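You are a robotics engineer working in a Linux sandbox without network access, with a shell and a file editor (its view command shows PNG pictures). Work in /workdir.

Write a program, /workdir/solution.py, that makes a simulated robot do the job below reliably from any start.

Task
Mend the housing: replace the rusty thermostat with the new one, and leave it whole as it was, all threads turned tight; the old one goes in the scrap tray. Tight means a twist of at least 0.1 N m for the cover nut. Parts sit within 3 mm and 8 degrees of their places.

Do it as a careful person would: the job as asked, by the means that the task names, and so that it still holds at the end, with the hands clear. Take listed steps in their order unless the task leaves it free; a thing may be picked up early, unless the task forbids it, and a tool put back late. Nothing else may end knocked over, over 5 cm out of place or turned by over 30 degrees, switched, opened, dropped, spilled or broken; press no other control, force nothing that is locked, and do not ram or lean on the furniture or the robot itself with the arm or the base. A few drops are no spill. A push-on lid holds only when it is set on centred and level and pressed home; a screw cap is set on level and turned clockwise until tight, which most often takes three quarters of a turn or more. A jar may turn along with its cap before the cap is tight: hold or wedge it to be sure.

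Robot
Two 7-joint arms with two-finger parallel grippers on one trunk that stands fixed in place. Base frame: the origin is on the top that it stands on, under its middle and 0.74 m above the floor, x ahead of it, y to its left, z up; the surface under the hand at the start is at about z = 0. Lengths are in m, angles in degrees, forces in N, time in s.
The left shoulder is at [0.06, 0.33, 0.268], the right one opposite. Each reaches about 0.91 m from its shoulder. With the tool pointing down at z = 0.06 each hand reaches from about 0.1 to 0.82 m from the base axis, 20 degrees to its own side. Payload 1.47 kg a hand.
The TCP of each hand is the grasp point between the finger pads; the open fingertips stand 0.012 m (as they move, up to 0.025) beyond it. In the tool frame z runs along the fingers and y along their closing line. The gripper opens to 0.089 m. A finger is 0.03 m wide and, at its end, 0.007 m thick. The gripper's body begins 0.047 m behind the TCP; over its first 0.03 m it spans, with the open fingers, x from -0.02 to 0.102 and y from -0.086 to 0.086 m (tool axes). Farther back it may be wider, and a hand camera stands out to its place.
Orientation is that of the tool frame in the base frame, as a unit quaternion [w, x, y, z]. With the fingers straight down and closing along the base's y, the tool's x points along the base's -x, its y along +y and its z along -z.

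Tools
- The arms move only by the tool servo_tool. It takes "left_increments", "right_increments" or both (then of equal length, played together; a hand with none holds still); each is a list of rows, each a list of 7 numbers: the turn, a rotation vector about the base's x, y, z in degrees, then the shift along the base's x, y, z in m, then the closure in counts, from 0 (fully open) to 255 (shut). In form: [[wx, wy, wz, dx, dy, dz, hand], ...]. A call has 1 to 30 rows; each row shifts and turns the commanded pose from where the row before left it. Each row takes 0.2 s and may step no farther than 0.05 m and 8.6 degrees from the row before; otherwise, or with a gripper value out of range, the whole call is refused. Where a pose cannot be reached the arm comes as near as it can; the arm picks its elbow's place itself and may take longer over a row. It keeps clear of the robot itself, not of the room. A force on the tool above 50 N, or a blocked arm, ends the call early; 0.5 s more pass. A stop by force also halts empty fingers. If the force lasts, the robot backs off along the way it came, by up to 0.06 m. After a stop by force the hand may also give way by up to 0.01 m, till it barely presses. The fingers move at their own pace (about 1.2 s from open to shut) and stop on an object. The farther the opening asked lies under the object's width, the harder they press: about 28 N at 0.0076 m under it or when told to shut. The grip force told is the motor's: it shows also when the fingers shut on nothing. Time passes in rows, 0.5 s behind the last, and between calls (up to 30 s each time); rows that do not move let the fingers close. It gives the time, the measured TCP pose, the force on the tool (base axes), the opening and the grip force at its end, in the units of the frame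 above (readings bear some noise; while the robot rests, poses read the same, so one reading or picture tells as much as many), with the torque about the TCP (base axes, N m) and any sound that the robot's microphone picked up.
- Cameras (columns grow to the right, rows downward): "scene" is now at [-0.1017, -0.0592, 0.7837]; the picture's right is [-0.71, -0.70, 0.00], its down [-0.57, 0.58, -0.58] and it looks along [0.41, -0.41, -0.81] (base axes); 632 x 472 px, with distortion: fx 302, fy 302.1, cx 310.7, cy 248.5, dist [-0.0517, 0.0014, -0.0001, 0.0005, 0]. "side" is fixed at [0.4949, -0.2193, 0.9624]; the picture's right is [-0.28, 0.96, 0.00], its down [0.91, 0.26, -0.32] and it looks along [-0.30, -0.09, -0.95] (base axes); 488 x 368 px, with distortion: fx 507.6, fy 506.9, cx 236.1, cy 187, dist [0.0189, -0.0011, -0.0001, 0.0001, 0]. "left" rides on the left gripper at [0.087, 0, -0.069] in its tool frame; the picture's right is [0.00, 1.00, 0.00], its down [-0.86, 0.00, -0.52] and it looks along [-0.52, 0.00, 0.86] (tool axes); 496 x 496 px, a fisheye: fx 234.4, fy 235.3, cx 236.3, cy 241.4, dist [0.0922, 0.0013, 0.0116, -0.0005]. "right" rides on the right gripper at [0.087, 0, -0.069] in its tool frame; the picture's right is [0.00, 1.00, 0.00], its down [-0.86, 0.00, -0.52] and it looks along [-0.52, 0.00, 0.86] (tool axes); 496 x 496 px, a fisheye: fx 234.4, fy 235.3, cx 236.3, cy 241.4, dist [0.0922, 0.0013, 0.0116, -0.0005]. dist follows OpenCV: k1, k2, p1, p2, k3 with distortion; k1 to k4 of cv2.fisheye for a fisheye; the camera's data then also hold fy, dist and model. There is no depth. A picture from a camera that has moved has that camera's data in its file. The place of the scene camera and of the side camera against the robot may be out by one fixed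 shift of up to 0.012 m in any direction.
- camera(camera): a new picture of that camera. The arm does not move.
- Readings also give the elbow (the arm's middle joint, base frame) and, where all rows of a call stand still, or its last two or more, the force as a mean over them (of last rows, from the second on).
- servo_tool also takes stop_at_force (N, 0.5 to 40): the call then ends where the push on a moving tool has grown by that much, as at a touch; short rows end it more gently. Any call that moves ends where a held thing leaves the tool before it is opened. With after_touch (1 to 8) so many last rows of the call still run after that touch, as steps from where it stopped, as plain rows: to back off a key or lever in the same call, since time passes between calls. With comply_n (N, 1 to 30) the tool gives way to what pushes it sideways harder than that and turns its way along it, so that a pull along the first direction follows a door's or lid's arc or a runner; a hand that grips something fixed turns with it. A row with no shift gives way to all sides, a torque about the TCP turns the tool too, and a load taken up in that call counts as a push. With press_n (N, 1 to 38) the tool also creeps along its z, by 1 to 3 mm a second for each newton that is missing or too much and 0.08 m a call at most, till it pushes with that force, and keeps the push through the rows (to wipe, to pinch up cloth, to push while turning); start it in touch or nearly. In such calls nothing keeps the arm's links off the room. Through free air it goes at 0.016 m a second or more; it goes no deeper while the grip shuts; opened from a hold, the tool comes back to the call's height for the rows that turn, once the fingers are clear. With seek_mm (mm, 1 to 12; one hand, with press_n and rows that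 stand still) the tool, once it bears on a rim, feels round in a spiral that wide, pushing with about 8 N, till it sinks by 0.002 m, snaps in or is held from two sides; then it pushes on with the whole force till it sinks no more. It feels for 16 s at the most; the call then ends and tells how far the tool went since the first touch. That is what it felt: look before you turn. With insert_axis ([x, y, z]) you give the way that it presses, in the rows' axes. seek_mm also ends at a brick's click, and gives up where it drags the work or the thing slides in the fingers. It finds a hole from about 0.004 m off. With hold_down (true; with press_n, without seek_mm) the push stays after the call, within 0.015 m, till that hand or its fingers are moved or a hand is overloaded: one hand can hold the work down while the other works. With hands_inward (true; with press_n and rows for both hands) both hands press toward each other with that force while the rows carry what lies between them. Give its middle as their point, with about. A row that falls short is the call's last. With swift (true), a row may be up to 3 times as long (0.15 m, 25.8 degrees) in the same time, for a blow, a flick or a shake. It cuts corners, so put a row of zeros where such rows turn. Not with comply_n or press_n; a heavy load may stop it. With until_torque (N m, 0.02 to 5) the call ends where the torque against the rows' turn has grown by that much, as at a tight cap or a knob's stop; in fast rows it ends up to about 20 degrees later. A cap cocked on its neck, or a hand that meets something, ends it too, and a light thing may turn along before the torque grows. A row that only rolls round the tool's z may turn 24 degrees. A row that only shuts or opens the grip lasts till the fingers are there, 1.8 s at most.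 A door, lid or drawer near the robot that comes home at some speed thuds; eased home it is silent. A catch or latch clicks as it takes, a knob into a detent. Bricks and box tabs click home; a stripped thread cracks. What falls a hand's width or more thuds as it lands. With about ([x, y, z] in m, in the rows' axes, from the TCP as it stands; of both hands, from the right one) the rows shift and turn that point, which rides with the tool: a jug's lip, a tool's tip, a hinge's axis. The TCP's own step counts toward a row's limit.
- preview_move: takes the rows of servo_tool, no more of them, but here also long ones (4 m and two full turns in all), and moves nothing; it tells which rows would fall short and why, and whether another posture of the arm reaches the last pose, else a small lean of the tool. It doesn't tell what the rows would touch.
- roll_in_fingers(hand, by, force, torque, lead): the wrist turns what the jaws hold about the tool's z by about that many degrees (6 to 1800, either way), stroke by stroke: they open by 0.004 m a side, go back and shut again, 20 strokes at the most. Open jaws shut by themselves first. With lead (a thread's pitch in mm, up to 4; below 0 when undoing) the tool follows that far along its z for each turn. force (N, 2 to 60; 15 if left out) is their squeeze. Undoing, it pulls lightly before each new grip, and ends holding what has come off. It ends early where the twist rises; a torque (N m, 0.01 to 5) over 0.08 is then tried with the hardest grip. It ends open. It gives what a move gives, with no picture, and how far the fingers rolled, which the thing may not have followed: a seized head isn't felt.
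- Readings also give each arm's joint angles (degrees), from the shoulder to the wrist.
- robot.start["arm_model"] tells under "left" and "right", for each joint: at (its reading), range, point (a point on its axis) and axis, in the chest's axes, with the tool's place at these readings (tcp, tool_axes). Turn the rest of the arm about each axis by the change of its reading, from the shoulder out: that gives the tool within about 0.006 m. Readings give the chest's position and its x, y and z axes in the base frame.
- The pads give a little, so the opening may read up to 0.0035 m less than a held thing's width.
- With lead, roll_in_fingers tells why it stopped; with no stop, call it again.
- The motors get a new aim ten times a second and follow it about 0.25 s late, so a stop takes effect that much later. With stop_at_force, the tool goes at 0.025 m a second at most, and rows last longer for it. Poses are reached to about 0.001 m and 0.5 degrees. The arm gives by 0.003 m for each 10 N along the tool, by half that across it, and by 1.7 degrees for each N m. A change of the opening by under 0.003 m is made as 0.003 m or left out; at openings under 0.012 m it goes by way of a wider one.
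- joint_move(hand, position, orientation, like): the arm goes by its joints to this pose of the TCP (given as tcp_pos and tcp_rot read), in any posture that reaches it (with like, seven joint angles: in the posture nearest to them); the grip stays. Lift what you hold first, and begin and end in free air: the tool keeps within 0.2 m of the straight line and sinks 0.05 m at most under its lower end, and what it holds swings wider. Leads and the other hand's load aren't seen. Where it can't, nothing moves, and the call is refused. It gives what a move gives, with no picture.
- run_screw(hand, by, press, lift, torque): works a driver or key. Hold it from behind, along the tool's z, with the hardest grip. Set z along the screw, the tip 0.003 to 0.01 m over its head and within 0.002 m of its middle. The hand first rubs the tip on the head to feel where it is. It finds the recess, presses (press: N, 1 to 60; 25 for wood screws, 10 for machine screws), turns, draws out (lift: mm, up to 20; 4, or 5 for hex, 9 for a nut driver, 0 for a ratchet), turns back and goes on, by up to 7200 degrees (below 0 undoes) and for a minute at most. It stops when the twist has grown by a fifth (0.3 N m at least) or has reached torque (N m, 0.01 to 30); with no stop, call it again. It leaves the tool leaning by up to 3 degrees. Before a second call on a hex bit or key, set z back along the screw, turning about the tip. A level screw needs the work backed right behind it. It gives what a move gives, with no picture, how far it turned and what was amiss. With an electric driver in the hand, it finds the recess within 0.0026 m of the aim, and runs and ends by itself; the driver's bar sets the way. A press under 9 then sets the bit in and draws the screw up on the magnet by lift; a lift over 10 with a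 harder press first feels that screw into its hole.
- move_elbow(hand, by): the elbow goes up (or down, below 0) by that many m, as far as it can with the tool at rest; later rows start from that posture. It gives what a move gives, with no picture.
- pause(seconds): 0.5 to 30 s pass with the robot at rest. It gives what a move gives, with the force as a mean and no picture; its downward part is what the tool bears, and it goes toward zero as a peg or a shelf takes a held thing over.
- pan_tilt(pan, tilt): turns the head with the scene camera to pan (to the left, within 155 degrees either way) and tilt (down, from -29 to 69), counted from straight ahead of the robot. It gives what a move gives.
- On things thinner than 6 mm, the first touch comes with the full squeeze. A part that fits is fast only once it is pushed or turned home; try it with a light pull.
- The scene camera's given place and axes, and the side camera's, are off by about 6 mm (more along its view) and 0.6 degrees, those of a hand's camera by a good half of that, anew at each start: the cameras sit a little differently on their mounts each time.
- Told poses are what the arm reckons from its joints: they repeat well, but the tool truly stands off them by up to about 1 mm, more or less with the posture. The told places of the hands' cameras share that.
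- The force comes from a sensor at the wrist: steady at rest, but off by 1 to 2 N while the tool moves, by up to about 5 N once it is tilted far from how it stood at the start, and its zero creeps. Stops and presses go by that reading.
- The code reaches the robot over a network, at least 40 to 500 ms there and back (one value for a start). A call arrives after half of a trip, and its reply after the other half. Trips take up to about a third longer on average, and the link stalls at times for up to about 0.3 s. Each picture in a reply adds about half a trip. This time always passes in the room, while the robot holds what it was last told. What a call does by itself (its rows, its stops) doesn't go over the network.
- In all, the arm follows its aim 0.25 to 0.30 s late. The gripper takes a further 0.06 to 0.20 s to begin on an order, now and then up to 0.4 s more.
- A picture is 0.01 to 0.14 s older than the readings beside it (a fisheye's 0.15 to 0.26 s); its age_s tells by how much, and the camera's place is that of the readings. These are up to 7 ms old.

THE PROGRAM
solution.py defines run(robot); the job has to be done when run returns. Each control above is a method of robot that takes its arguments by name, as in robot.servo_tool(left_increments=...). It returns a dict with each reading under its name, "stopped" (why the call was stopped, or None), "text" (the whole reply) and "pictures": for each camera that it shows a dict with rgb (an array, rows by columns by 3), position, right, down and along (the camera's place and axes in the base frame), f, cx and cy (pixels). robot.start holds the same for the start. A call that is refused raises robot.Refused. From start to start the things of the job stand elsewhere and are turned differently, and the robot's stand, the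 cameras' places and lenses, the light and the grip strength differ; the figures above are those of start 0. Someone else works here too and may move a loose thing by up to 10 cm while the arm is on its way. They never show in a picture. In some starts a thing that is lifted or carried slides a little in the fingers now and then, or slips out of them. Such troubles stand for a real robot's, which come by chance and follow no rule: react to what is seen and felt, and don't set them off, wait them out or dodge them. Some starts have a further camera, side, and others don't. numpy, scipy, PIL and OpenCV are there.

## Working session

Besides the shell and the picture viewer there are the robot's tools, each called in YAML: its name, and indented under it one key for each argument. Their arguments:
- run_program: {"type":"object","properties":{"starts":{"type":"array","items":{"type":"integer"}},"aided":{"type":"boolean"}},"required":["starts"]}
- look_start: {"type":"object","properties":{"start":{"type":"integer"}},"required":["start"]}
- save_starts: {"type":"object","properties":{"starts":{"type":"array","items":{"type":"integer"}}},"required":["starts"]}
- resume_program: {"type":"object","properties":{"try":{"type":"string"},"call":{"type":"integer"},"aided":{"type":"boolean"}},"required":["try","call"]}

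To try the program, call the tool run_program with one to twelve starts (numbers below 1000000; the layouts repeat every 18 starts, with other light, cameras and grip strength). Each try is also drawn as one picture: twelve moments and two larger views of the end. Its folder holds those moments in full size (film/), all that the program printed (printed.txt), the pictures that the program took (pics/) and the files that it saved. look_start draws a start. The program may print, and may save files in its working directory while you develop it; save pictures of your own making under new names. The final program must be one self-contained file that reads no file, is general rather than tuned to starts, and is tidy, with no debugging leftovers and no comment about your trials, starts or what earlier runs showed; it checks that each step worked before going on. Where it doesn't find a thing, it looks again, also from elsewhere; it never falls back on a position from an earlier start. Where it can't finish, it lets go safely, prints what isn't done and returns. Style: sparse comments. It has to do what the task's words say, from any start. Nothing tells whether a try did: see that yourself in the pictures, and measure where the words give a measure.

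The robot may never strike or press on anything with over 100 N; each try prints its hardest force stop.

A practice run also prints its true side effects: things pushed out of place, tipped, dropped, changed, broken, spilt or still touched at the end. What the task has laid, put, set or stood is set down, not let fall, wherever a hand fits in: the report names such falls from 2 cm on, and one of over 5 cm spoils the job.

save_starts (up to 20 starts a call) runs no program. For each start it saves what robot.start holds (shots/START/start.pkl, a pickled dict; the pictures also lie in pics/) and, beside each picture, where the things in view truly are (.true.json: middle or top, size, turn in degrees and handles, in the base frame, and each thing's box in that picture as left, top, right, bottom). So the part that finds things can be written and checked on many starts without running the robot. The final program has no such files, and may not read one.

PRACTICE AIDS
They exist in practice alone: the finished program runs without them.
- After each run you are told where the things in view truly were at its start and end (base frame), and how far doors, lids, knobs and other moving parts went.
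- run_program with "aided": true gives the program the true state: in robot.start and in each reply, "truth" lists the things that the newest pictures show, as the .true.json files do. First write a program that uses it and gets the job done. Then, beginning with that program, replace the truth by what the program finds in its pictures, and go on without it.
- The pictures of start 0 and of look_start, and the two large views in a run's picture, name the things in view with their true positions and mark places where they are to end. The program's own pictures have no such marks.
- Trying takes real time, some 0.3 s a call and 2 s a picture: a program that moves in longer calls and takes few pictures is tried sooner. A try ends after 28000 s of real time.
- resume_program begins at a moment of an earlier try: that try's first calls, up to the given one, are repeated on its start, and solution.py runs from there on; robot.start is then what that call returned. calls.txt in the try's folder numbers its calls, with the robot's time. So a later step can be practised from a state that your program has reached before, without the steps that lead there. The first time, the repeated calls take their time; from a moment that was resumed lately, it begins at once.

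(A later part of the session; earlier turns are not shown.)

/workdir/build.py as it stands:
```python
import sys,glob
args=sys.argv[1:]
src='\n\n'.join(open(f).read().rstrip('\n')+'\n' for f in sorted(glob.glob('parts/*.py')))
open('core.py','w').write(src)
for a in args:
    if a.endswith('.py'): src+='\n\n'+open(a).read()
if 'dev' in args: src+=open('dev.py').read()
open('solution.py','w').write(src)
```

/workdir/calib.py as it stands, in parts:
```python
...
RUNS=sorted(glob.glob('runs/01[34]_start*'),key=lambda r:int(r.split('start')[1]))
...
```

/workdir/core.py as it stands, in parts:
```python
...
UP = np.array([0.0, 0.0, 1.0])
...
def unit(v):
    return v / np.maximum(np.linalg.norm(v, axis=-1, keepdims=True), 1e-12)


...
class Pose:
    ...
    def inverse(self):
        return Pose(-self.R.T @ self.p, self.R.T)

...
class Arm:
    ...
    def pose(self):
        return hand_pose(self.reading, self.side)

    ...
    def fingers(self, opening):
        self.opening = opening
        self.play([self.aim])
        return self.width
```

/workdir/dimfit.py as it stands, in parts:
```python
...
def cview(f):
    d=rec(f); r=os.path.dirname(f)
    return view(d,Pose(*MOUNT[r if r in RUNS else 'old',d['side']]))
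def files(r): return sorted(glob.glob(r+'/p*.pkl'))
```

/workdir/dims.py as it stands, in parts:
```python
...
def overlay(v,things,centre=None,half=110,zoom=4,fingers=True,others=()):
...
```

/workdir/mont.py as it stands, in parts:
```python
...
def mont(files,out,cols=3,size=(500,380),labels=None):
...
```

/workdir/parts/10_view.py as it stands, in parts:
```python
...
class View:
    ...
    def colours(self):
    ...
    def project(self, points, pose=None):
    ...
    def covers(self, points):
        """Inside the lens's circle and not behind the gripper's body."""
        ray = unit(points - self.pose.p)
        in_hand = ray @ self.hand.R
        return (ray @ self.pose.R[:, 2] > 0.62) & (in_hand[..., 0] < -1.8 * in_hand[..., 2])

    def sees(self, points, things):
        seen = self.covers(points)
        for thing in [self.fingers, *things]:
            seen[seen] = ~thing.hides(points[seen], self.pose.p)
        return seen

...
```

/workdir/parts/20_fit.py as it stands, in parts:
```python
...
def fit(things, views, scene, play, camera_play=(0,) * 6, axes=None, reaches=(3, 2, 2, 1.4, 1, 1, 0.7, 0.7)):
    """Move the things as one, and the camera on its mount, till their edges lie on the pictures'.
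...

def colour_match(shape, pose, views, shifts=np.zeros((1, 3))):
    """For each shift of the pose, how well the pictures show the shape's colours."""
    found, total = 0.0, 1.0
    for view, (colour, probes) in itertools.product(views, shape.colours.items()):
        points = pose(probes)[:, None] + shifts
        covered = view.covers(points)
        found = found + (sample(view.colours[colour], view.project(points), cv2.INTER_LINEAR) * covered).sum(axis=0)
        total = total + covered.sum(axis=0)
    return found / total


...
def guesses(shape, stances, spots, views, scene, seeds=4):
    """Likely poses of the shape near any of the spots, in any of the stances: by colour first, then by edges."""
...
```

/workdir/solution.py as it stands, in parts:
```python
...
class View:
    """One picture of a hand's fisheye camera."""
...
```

View /workdir/tmp/m.png

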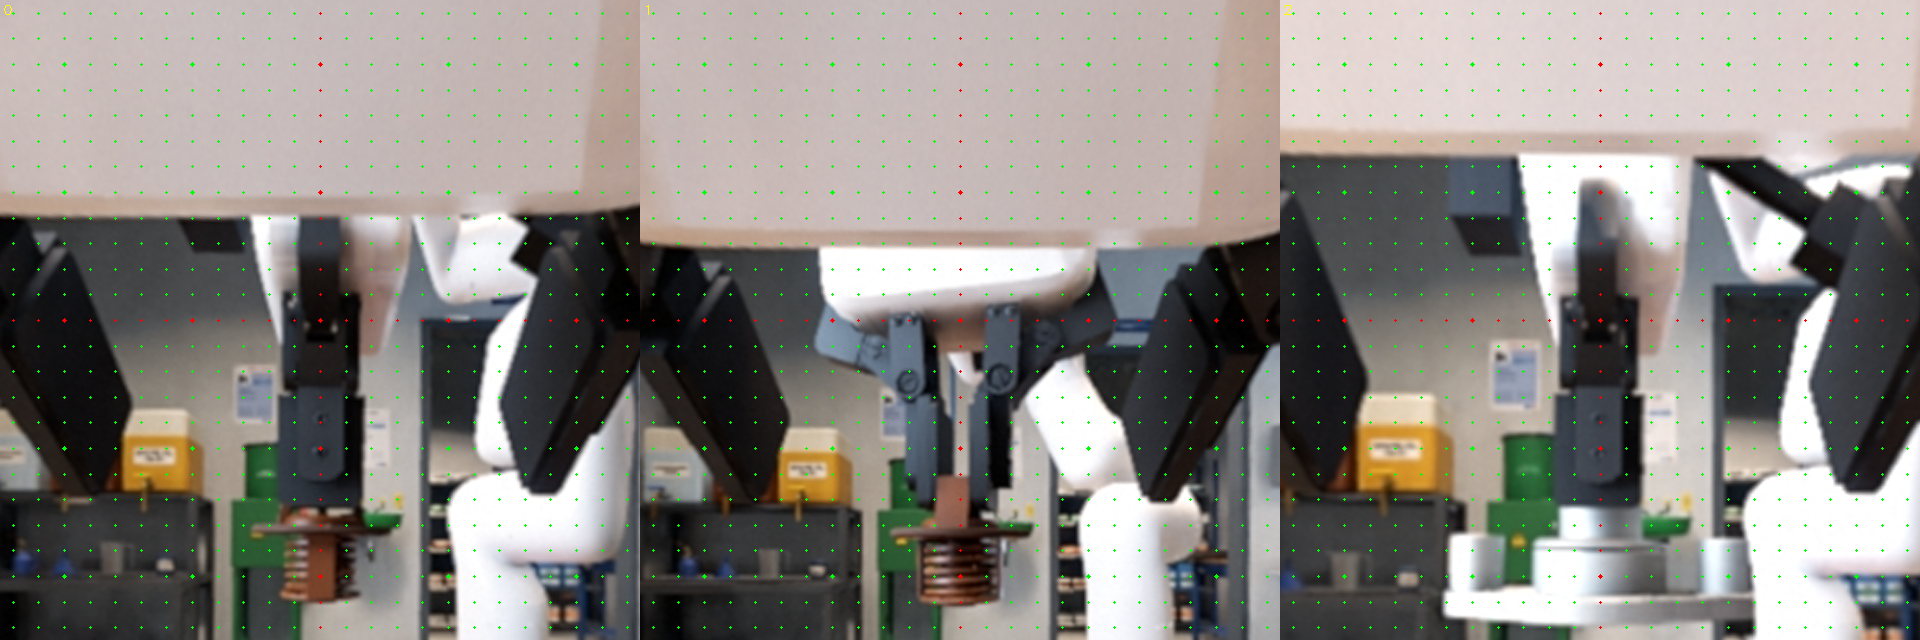

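```bash
cd /workdir && cat > parts/05_shapes.py <<'EOF'
class Solid:
    """Convex hull of some corners. Each edge sample holds a point, its step and the two faces' normals."""

    def __init__(self, points, step=0.002):
        hull = ConvexHull(points)
        self.planes = np.unique(hull.equations.round(6), axis=0)
        self.centre = (hull.min_bound + hull.max_bound) / 2
        self.radius = np.linalg.norm(hull.points - self.centre, axis=1).max()
        samples = []
        for (face, k), other in np.ndenumerate(hull.neighbors):
            normals = hull.equations[[face, other], :3]
            if other > face and normals[0] @ normals[1] < 0.99999:
                a, b = hull.points[np.delete(hull.simplices[face], k)]
                count = math.ceil(np.linalg.norm(b - a) / step)
                samples += [[a + (b - a) * (i + 0.5) / count, (b - a) / count, *normals] for i in range(count)]
        self.edges = np.array(samples)

    def heights(self, points):
        return points @ self.planes[:, :3].T + self.planes[:, 3]

    def hides(self, points, eye, skin):
        toward = self.centre - eye
        hidden = toward @ toward - (unit(points - eye) @ toward) ** 2 < (self.radius + skin) ** 2
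        near, far = self.heights(points[hidden]) - skin, self.heights(eye) - skin
        crossing = near / np.where(near == far, 1e-12, near - far)
        enters = np.where(near > 0, np.where(far > 0, 2.0, crossing), 0.0).max(axis=1)
        hidden[hidden] = enters < np.where(far > 0, crossing, 1.0).clip(max=1.0).min(axis=1)
        return hidden


class Shape:
    """Solids, circles on their faces as (x, y, z, radius), and points of known colour."""

    def __init__(self, solids, circles=(), period=180, **colours):
        self.solids, self.period, self.colours = solids, period, colours
        rims = [[[x, y, z] + radius * v, np.cross(UP, v) * radius * math.tau / 36, UP, -UP]
                for x, y, z, radius in circles for v in ring(1.0)]
        self.edges = np.concatenate([solid.edges for solid in solids] + [np.reshape(rims, (-1, 4, 3))])
        self.points = self.edges[:, 0]
        self.centre = (self.points.min(axis=0) + self.points.max(axis=0)) / 2
        self.radius = np.linalg.norm(self.points - self.centre, axis=1).max()


class Thing:
    def __init__(self, shape, pose):
        self.shape, self.pose = shape, pose

    @property
    def centre(self):
        return self.pose(self.shape.centre)

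    @property
    def foot(self):
        return self.pose(self.shape.points)[:, 2].min()

    def hides(self, points, eye, skin=-0.0003):
        points, eye = map(self.pose.inverse(), (points, eye))
        return np.any([solid.hides(points, eye, skin) for solid in self.shape.solids], axis=0)

    def outline(self, eye):
        """Points and steps of the creases and silhouettes that face the eye."""
        point, step, first, second = self.shape.edges.transpose(1, 0, 2)
        ray = unit(self.pose.inverse()(eye) - point)
        a, b = (first * ray).sum(axis=1), (second * ray).sum(axis=1)
        shown = (a * b < 0) | (((first * second).sum(axis=1) < 0.8) & (np.minimum(a, b) > 0.2))
        return self.pose(point[shown]), step[shown] @ self.pose.R.T

    def touches(self, points, margin):
        points = self.pose.inverse()(points)
        inside = np.zeros(len(points), bool)
        for solid in self.shape.solids:
            near = np.linalg.norm(points - solid.centre, axis=1) < solid.radius + margin
            inside[near] |= solid.heights(points[near]).max(axis=1) < margin
        return inside

    def meets(self, other, margin):
        if np.linalg.norm(self.centre - other.centre) > self.shape.radius + other.shape.radius + margin:
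            return False
        return any(a.touches(b.pose(b.shape.points), margin).any() for a, b in ((self, other), (other, self)))


def ring(radius, x=0.0, y=0.0, z=0.0, sides=36):
    angles = np.arange(sides) * math.tau / sides
    return np.column_stack([x + radius * np.cos(angles), y + radius * np.sin(angles), np.full(sides, z)])


def corners(x, y):
    return [(x, y), (-x, y), (-x, -y), (x, -y)]


def oblong(length, width, radius=0.0, z=0.0):
    return np.vstack([ring(radius, x, y, z, 16) for x, y in corners(length / 2 - radius, width / 2 - radius)])


def prism(outline, low, high, step=0.002):
    return Solid([*(outline + low * UP), *(outline + high * UP)], step)
EOF
cat > parts/07_models.py <<'EOF'
STUDS = (-0.048, 0.048)
PITCH = 0.00125
THERMOSTAT_SEAT, COVER_SEAT, NUT_SEAT, THREAD_START = 0.033, 0.062, 0.092, 0.0997
FULL_OPENING, FINGERTIP = 0.0888, 0.0234

FLANGE = np.vstack([ring(0.035)] + [ring(0.0118, x) for x in STUDS])
HOUSING = Shape([prism(oblong(0.19, 0.1295, 0.007), 0, 0.008, 0.004), prism(FLANGE, 0.008, 0.062, 0.004)]
                + [prism(ring(0.005, x, y, sides=18), 0.008, 0.012) for x, y in corners(0.0845, 0.0543)]
                + [prism(ring(0.004, x, sides=18), 0.062, 0.101, 0.003) for x in STUDS],
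                [(0, 0, 0.062, 0.028)],
                blue=[(x, y, 0.008) for x, y in corners(0.075, 0.045) + corners(0.085, 0.02) + corners(0.03, 0.055)],
                pale=[(x, 0, 0.072) for x in (-0.033, 0.033)])
COVER = Shape([prism(FLANGE, 0, 0.0095), prism(ring(0.026), 0.0095, 0.028), prism(ring(0.016), 0.028, 0.062, 0.003)]
              + [prism(ring(0.01, x), 0.0095, 0.03, 0.003) for x in STUDS],
              [(0, 0, 0.062, 0.0123)] + [(x, 0, 0.03, 0.005) for x in STUDS],
              pale=[*ring(0.022, z=0.028, sides=6), *((x, 0, 0.01) for x in (-0.054, -0.035, 0.035, 0.054))])
NUT = Shape([prism(ring(0.0084, sides=24), 0, 0.003), prism(ring(0.0075, sides=6), 0.003, 0.013, 0.0015)],
            [(0, 0, 0.013, 0.0042)], period=60, brass=ring(0.0055, z=0.006, sides=6))
THERMOSTAT = ([prism(ring(0.0155), 0, 0.0265), prism(ring(0.0269), 0.0265, 0.029), prism(ring(0.015), 0.029, 0.031),
               Solid([*oblong(0.033, 0.012, z=0.029), *oblong(0.0265, 0.012, z=0.048)])],
              [(0, 0, 0.029, 0.0236)])
NEW = Shape(*THERMOSTAT, brass=[*ring(0.018, z=0.029, sides=6), (0, 0, 0.04)])
OLD = Shape(*THERMOSTAT, rust=NEW.colours["brass"])
TRAY = Shape([Solid([*oblong(0.125, 0.096, 0.01), *oblong(0.13, 0.1, 0.01, 0.035)], 0.004)],
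             red=[(x, y, 0.035) for x, y in corners(0.052, 0.038) + corners(0.02, 0.015)])
RACK = Shape([prism(oblong(0.136, 0.065), 0, 0.032, 0.004)], [(x, 0, 0.032, 0.0175) for x in (-0.034, 0.034)],
             pale=[(x, y, 0.032) for x, y in corners(0.058, 0.023) + corners(0.006, 0.02)])
LEAFLET = Shape([Solid([(x, y, z) for x in (-0.21, 0.21) for y, z in ((-0.095, 0), (0.045, 0.265), (0.045, 0.26))],
                       0.008)], period=360,
                pale=[(x, y, z) for x in (-0.195, -0.07, 0.07, 0.195) for y, z in ((-0.09, 0.01), (-0.03, 0.125))],
                wood=[(x, -0.11, 0) for x in (-0.19, -0.07, 0.07, 0.19)] + [(x, -0.085, 0) for x in (-0.235, 0.235)])
PALM = Solid([*oblong(0.04, 0.11, z=0.047), *oblong(0.08, 0.12, z=0.13), *oblong(0.1, 0.1, z=0.3)], 0.012)
CAMERA = Solid([*(oblong(0.034, 0.044) + [-0.087, 0, 0.05]), *(oblong(0.08, 0.044) + [-0.068, 0, 0.11])], 0.008)


@functools.cache
def finger_shape(opening):
    tip = -FINGERTIP + 0.0115 * (opening / FULL_OPENING) ** 3
    knuckle = 0.054 - 0.14 * opening
    pad = [(x, y, z) for x in (-0.015, 0.015) for y in (0, 0.007) for z in (0, 0.044)]
    back = [(x, 0.013, z) for x in (-0.008, 0.008) for z in (0.009, 0.044)]
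    link = [(x, y, z) for x in (-0.015, 0.015)
            for y, z in ((0, 0.042), (0.02, 0.042), (knuckle, 0.06), (knuckle, 0.09), (-opening / 2, 0.09))]
    return Shape([Solid((np.array(piece) + [0, opening / 2, tip]) * [1, side, 1], 0.005)
                  for piece in (pad + back, link) for side in (1, -1)])


@functools.cache
def hand_shape(opening):
    return Shape(finger_shape(opening).solids + [PALM, CAMERA])
EOF
python3 - <<'EOF'
p='/workdir/parts/10_view.py'
s=open(p).read()
s=s.replace('''        seen = self.covers(points)
        for thing in [self.fingers, *things]:
''','''        seen = self.covers(points) & ~self.fingers.hides(points, self.pose.p, 0.0015)
        for thing in things:
''')
open(p,'w').write(s)
EOF
python3 build.py; cat > t2.py <<'EOF'
from dimfit import *
ims=[]
for f in [files(RUNS[1])[i] for i in(4,10,11)]+[files(RUNS[5])[i] for i in(4,10,12)]:
    v=cview(f); im=overlay(v,[],v.hand([0,0,-.02]),half=240,zoom=640/480)
    ims.append(im)
    # covers boundary
    P=v.hand(np.array([(x,y,-.1) for x in np.arange(-.2,.4,.004) for y in np.arange(-.4,.4,.02)]))
    c=v.project(v.hand([0,0,-.02])); z=640/480
    for u in v.project(P[v.sees(P,[])])[::3]: cv2.circle(im,(int(z*(240+c[0]-u[0])),int(z*(240+c[1]-u[1]))),1,(0,255,0),-1)
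mont(ims,'tmp/m.png',3,(640,640))
EOF
python3 t2.py
```

```text
(no output)
```

View /workdir/tmp/m.png

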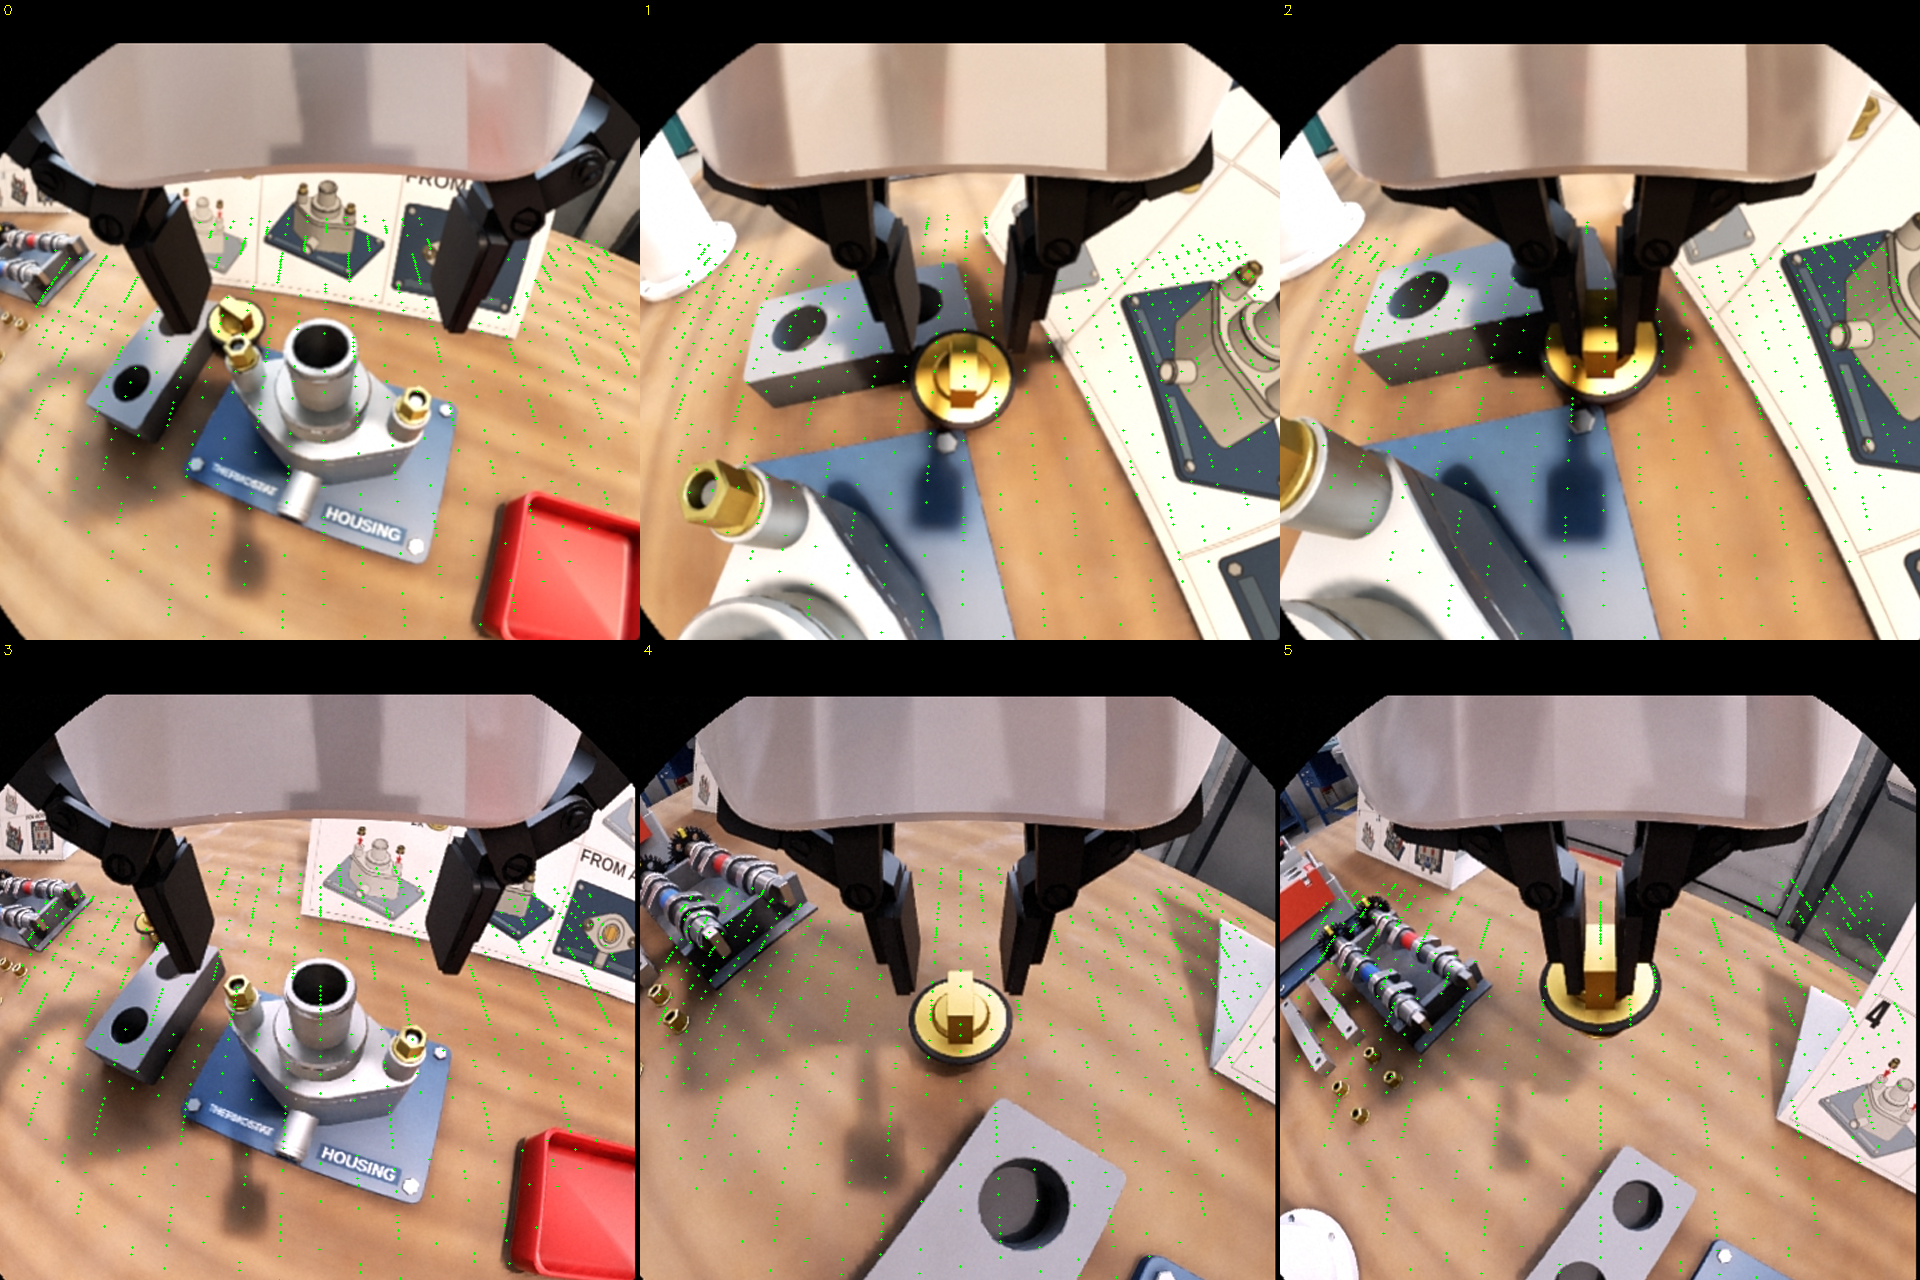

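```bash
cd /workdir && sed -i 's/((-0.095, 0), (0.045, 0.265), (0.045, 0.26))/((-0.095, 0), (0.045, 0.265), (0.095, 0))/' parts/07_models.py && cat > parts/00_head.py <<'EOF'
"""Replace the thermostat in the housing: nuts off, cover off, swap, cover on, nuts tight.

Things are found by fitting edge models to the pictures of the hand cameras.
Lengths are in m, angles in degrees.
"""
import copy
import functools
import itertools
import math

import cv2
import numpy as np
from scipy.spatial import ConvexHull
from scipy.spatial.transform import Rotation

UP = np.array([0.0, 0.0, 1.0])


class Trouble(Exception):
    """A step did not work out."""


def wrap(angle, period=360.0):
    return (angle + period / 2) % period - period / 2


def unit(v):
    return v / np.maximum(np.linalg.norm(v, axis=-1, keepdims=True), 1e-12)


def apart(a, b):
    """Distance as seen from above."""
    return np.linalg.norm(np.subtract(a, b)[..., :2], axis=-1)


def bearing(v):
    return math.degrees(math.atan2(v[1], v[0]))


def turn(vector):
    return Rotation.from_rotvec(vector, degrees=True).as_matrix()


def turn_vector(matrix):
    return Rotation.from_matrix(matrix).as_rotvec(degrees=True)


class Pose:
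    def __init__(self, p=(0, 0, 0), R=None):
        self.p = np.array(p, float)
        self.R = np.eye(3) if R is None else np.array(R, float)

    def __matmul__(self, other):
        return Pose(self.p + self.R @ other.p, self.R @ other.R)

    def __call__(self, points):
        return np.asarray(points) @ self.R.T + self.p

    def inverse(self):
        return Pose(-self.R.T @ self.p, self.R.T)

    def shifted(self, by):
        return Pose(self.p + by, self.R)

    def at_height(self, z):
        return Pose([self.p[0], self.p[1], z], self.R)

    @property
    def tilt(self):
        return math.degrees(math.atan2(math.hypot(*self.R[:2, 2]), self.R[2, 2]))

    @property
    def lean(self):
        """Rotation vector that tips the vertical onto the z axis."""
        toward = math.atan2(self.R[1, 2], self.R[0, 2])
        return self.tilt * np.array([-math.sin(toward), math.cos(toward), 0.0])

    @property
    def yaw(self):
        return bearing(turn(-self.lean) @ self.R[:, 0])


def flat(x=0.0, y=0.0, z=0.0, yaw=0.0):
    return Pose([x, y, z], turn([0, 0, yaw]))


def pitched(angle):
    return Pose(R=turn([0, angle, 0]))


def spun(pose, step, span=360):
    return [pose @ flat(yaw=yaw) for yaw in range(0, span, step)]
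EOF
cat >> parts/20_fit.py <<'EOF'


def seek(shape, stances, spots, views, scene, play, seeds=4):
    """The best fitting pose, or None where nothing looks like the shape."""
    things = [Thing(shape, pose) for pose in guesses(shape, stances, spots, views, scene, seeds)]
    results = [(fit([thing], views, scene, play), thing.pose) for thing in things]
    return max([(ALIKE, None), *results], key=lambda result: result[0])[1]
EOF
sed -i '1i ALIKE = 0.42\nHERE = np.zeros((1, 3))\nSLIDING = (0.004, 0.004, 0, 0, 0, 6)\nLOOSE = (0.004, 0.004, 0.004, 6, 6, 10)\nMOUNT_PLAY = (0.005, 0.005, 0.006, 0.4, 0.4, 0.4)\n\n' parts/20_fit.py && sed -i 's/shifts=np.zeros((1, 3)))/shifts=HERE)/' parts/20_fit.py
cat > parts/30_arm.py <<'EOF'
# Hand poses are kept upright: z runs up the wrist, y is the closing line, the camera sits at -x.
TOOL_IN_HAND = np.diag([-1.0, 1.0, -1.0])
SHUT = 0.0
CRUISE = 0.34


def hand_pose(reading, side):
    w, x, y, z = reading[side + "_tcp_rot"]
    return Pose(reading[side + "_tcp_pos"], Rotation.from_quat([x, y, z, w]).as_matrix() @ TOOL_IN_HAND)


class Arm:
    def __init__(self, robot, side):
        self.robot, self.side, self.reading = robot, side, robot.start
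        self.outward = 1 if side == "left" else -1
        self.shoulder = np.array([0.06, 0.33 * self.outward, 0.0])
        self.rest = flat(0.3, 0.58 * self.outward, CRUISE + 0.04, -135 * self.outward)
        self.aim, self.opening = self.pose, FULL_OPENING
        self.mount, self.calibrated = Pose(), False

    @property
    def pose(self):
        return hand_pose(self.reading, self.side)

    @property
    def width(self):
        return self.reading[self.side + "_grip_width"]

    @property
    def twist(self):
        return self.reading[self.side + "_wrist_torque"][2]

    def heading(self, pose):
        """Wrist roll: 0 with the camera facing away from the shoulder, at its stop near 180."""
        return wrap(pose.yaw + 180 - bearing(pose.p - self.shoulder))

    def strain(self, pose):
        reach, heading = apart(pose(0.25 * UP), self.shoulder), self.heading(pose)
        if not 0.185 < reach < 0.7 or abs(heading) > 168:
            return math.inf
        return ((reach - 0.43) / 0.2) ** 4 + (heading / 140) ** 4 + pose.tilt / 10

    def between(self, start, end, step, angle):
        """Poses from start to end, swung about the shoulder so that the wrist never meets its stop."""
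        def polar(pose):
            return np.array([apart(pose.p, self.shoulder), bearing(pose.p - self.shoulder), pose.p[2],
                             self.heading(pose), *pose.lean])

        def cartesian(q):
            spot = self.shoulder + turn([0, 0, q[1]]) @ [q[0], 0, q[2]]
            return Pose(spot, turn(q[4:]) @ turn([0, 0, q[1] + q[3] - 180]))

        a, b = polar(start), polar(end)
        d = b - a
        length = math.hypot(d[0], math.radians(d[1]) * max(a[0], b[0]), d[2])
        swing = abs(d[1] + d[3]) + np.linalg.norm(d[4:])
        count = max(1, math.ceil(length / step), math.ceil(swing / angle))
        return [cartesian(a + d * (i + 1) / count) for i in range(count)]

    def route(self, stops, step, angle):
        return [pose for a, b in itertools.pairwise([self.aim, *stops]) for pose in self.between(a, b, step, angle)]

    def rows(self, poses):
        counts = round(255 * (1 - self.opening / FULL_OPENING))
        return {self.side + "_increments": [[*turn_vector(b.R @ a.R.T).tolist(), *(b.p - a.p).tolist(), counts]
                                            for a, b in itertools.pairwise([self.aim, *poses])]}

    def call(self, control, **arguments):
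        try:
            return getattr(self.robot, control)(**arguments)
        except self.robot.Refused as refusal:
            raise Trouble(f"{control} was refused: {refusal}") from None

    def can_follow(self, *stops):
        reply = self.call("preview_move", **self.rows(self.route(stops, 0.12, 45)[:30]))
        return self.side + " hand would fall short" not in reply

    def play(self, poses, **options):
        """One row for each pose. Gives the reason for a stop, or None."""
        for first in range(0, len(poses), 30):
            line = [self.aim, *poses[first:first + 30]]
            self.reading = self.call("servo_tool", **self.rows(line[1:]), **options)
            stopped = self.reading["stopped"]
            self.aim = self.pose if stopped else line[-1]
            if stopped and "on the row's line" in stopped:
                here = self.pose
                a, b = min(itertools.pairwise(line), key=lambda ab: np.linalg.norm(ab[0].p + ab[1].p - 2 * here.p))
                way = unit(b.p - a.p)
                self.aim = Pose(a.p + way * (way @ (here.p - a.p)), here.R)
            if stopped:
                return stopped
        return None

    def move(self, *stops, step=0.04):
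        """Through free air."""
        stopped = self.play(self.route(stops, step, 8.2))
        if stopped:
            raise Trouble(stopped)
        off, twisted = self.pose.p - self.aim.p, turn_vector(self.pose.R @ self.aim.R.T)
        if np.linalg.norm(off) > 0.006 or np.linalg.norm(twisted) > 4:
            self.aim = self.pose
            raise Trouble(f"the {self.side} hand fell short")
        self.aim = Pose(self.aim.p + 0.35 * off, turn(0.35 * twisted) @ self.aim.R)

    def settle(self, pose):
        """Arrive as exactly as the joints allow; they ignore tiny steps, so each try takes a run-up."""
        self.move(pose)
        for _ in range(3):
            if apart(self.pose.p, pose.p) > 0.00045:
                self.move(pose.shifted(0.005 * UP), pose)

    def feel(self, rise, force, step=0.002):
        """Straight up or down till the force is met. Gives the reason for a stop, or None."""
        count = max(1, math.ceil(abs(rise) / step))
        return self.play([self.aim.shifted(rise * UP * (i + 1) / count) for i in range(count)], stop_at_force=force)

    def screw(self, by, step=22.5, **options):
        """Roll the wrist and follow the thread's lead. Gives the reason for a stop, or None."""
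        angles = np.linspace(0, by, max(1, math.ceil(abs(by) / step)) + 1)[1:]
        lead = PITCH / 360 if self.opening == SHUT else 0
        return self.play([self.aim @ flat(z=lead * angle, yaw=angle) for angle in angles], **options)

    def fingers(self, opening):
        self.opening = opening
        self.play([self.aim])
        return self.width

    def wait(self):
        self.reading = self.call("pause", seconds=0.5)

    def raise_elbow(self):
        self.reading = self.call("move_elbow", hand=self.side, by=0.2)

    def look(self):
        self.wait()
        picture = self.call("camera", camera=self.side)["pictures"][self.side]
        return View(picture, self.pose, self.width, self.mount)
EOF
grep -h "move_\|^[0-9]* move" runs/014_start1/log.txt | head -3; grep -h "left the tool\|torque grew" runs/0*/log.txt runs/0*/printed.txt | cut -c1-420 | head -5; sed -n '/def run/,$p' runs/010_start1/solution.py
```

```text
14 move_ l  {'by': 0.2} t 31.9 [0.2797, -0.0195, 0.3409] yaw 0.2 tilt 0.3 F [0.0, 0.3, -0.2] Tz 0.0 w 0.0887 0.0 j [50, -13, 7, 112, 1, 81, -123] left hand out of reach, approached as far as the arm can: row 1
24 move_ l  {'by': 0.2} t 44.6 [0.2596, -0.0198, 0.2204] yaw -140.5 tilt 0.1 F [0.1, 0.1, 0.0] Tz 0.0 w 0.0887 0.2 j [36, -13, 23, 131, 6, 61, 95] left hand out of reach, approached as far as the arm can: row 1
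turn t 428.9 [0.2604, -0.0681, 0.1192] [180.    0.5  -0.2] F [0.9, 1.7, -0.2] T [0.07, 0.02, -0.06] w 0.0132 27.9 j [97.9, -24.6, -46.6, 153.6, -25.1, 46.3, 71.8] STOP stopped in row 24 (right hand): the torque grew by the amount asked; the commanded pose is now the measured one
   > stopped in row 24 (right hand): the torque grew by the amount asked; the commanded pose is now the measured one
turn t 391.5 [0.26, -0.0688, 0.1356] [-45.    0.3   0.2] F [0.2, 0.7, 1.7] T [0.06, 0.08, -0.01] w 0.0 22.7 j [118.1, -43.6, -63.7, 150.1, -44.6, 61.3, -47.4] STOP stopped in row 4 (right hand): the held thing left the tool; the commanded pose is now the measured one
   > stopped in row 4 (right hand): the held thing left the tool; the commanded pose is now the measured one
def run(robot):
    R=H(robot,'right'); R.r=robot.pause(seconds=0.5); R.g=255
    R.rows([[0,0,0,0,0,-0.001,255]]*16,stop_at_force=4); R.show('on'); tn(R.r)
    for i in range(16):
        R.rows(still(255)+roll_rows(R,-180,255,-0.000625,step=23 if i<10 else 8),until_torque=0.08); R.show('turn'); tn(R.r)
        if R.r['stopped']: extra(R.r); break
        R.rows(still(190)+roll_rows(R,180,190,-0.002 if i==0 else 0, step=8 if i==0 else 23))
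    for i in range(14):
        R.rows(roll_rows(R,-3,255)); R.show('more'); tn(R.r); 
        if 'sound' in R.r['text']: extra(R.r)
    R.rows(still(190)); R.show('open'); tn(R.r)
    for i in range(5):
        R.rows([[0,0,0,0,0,-0.001,190]]+still(255)); R.show('deeper'); tn(R.r)
        R.rows(still(190))
```

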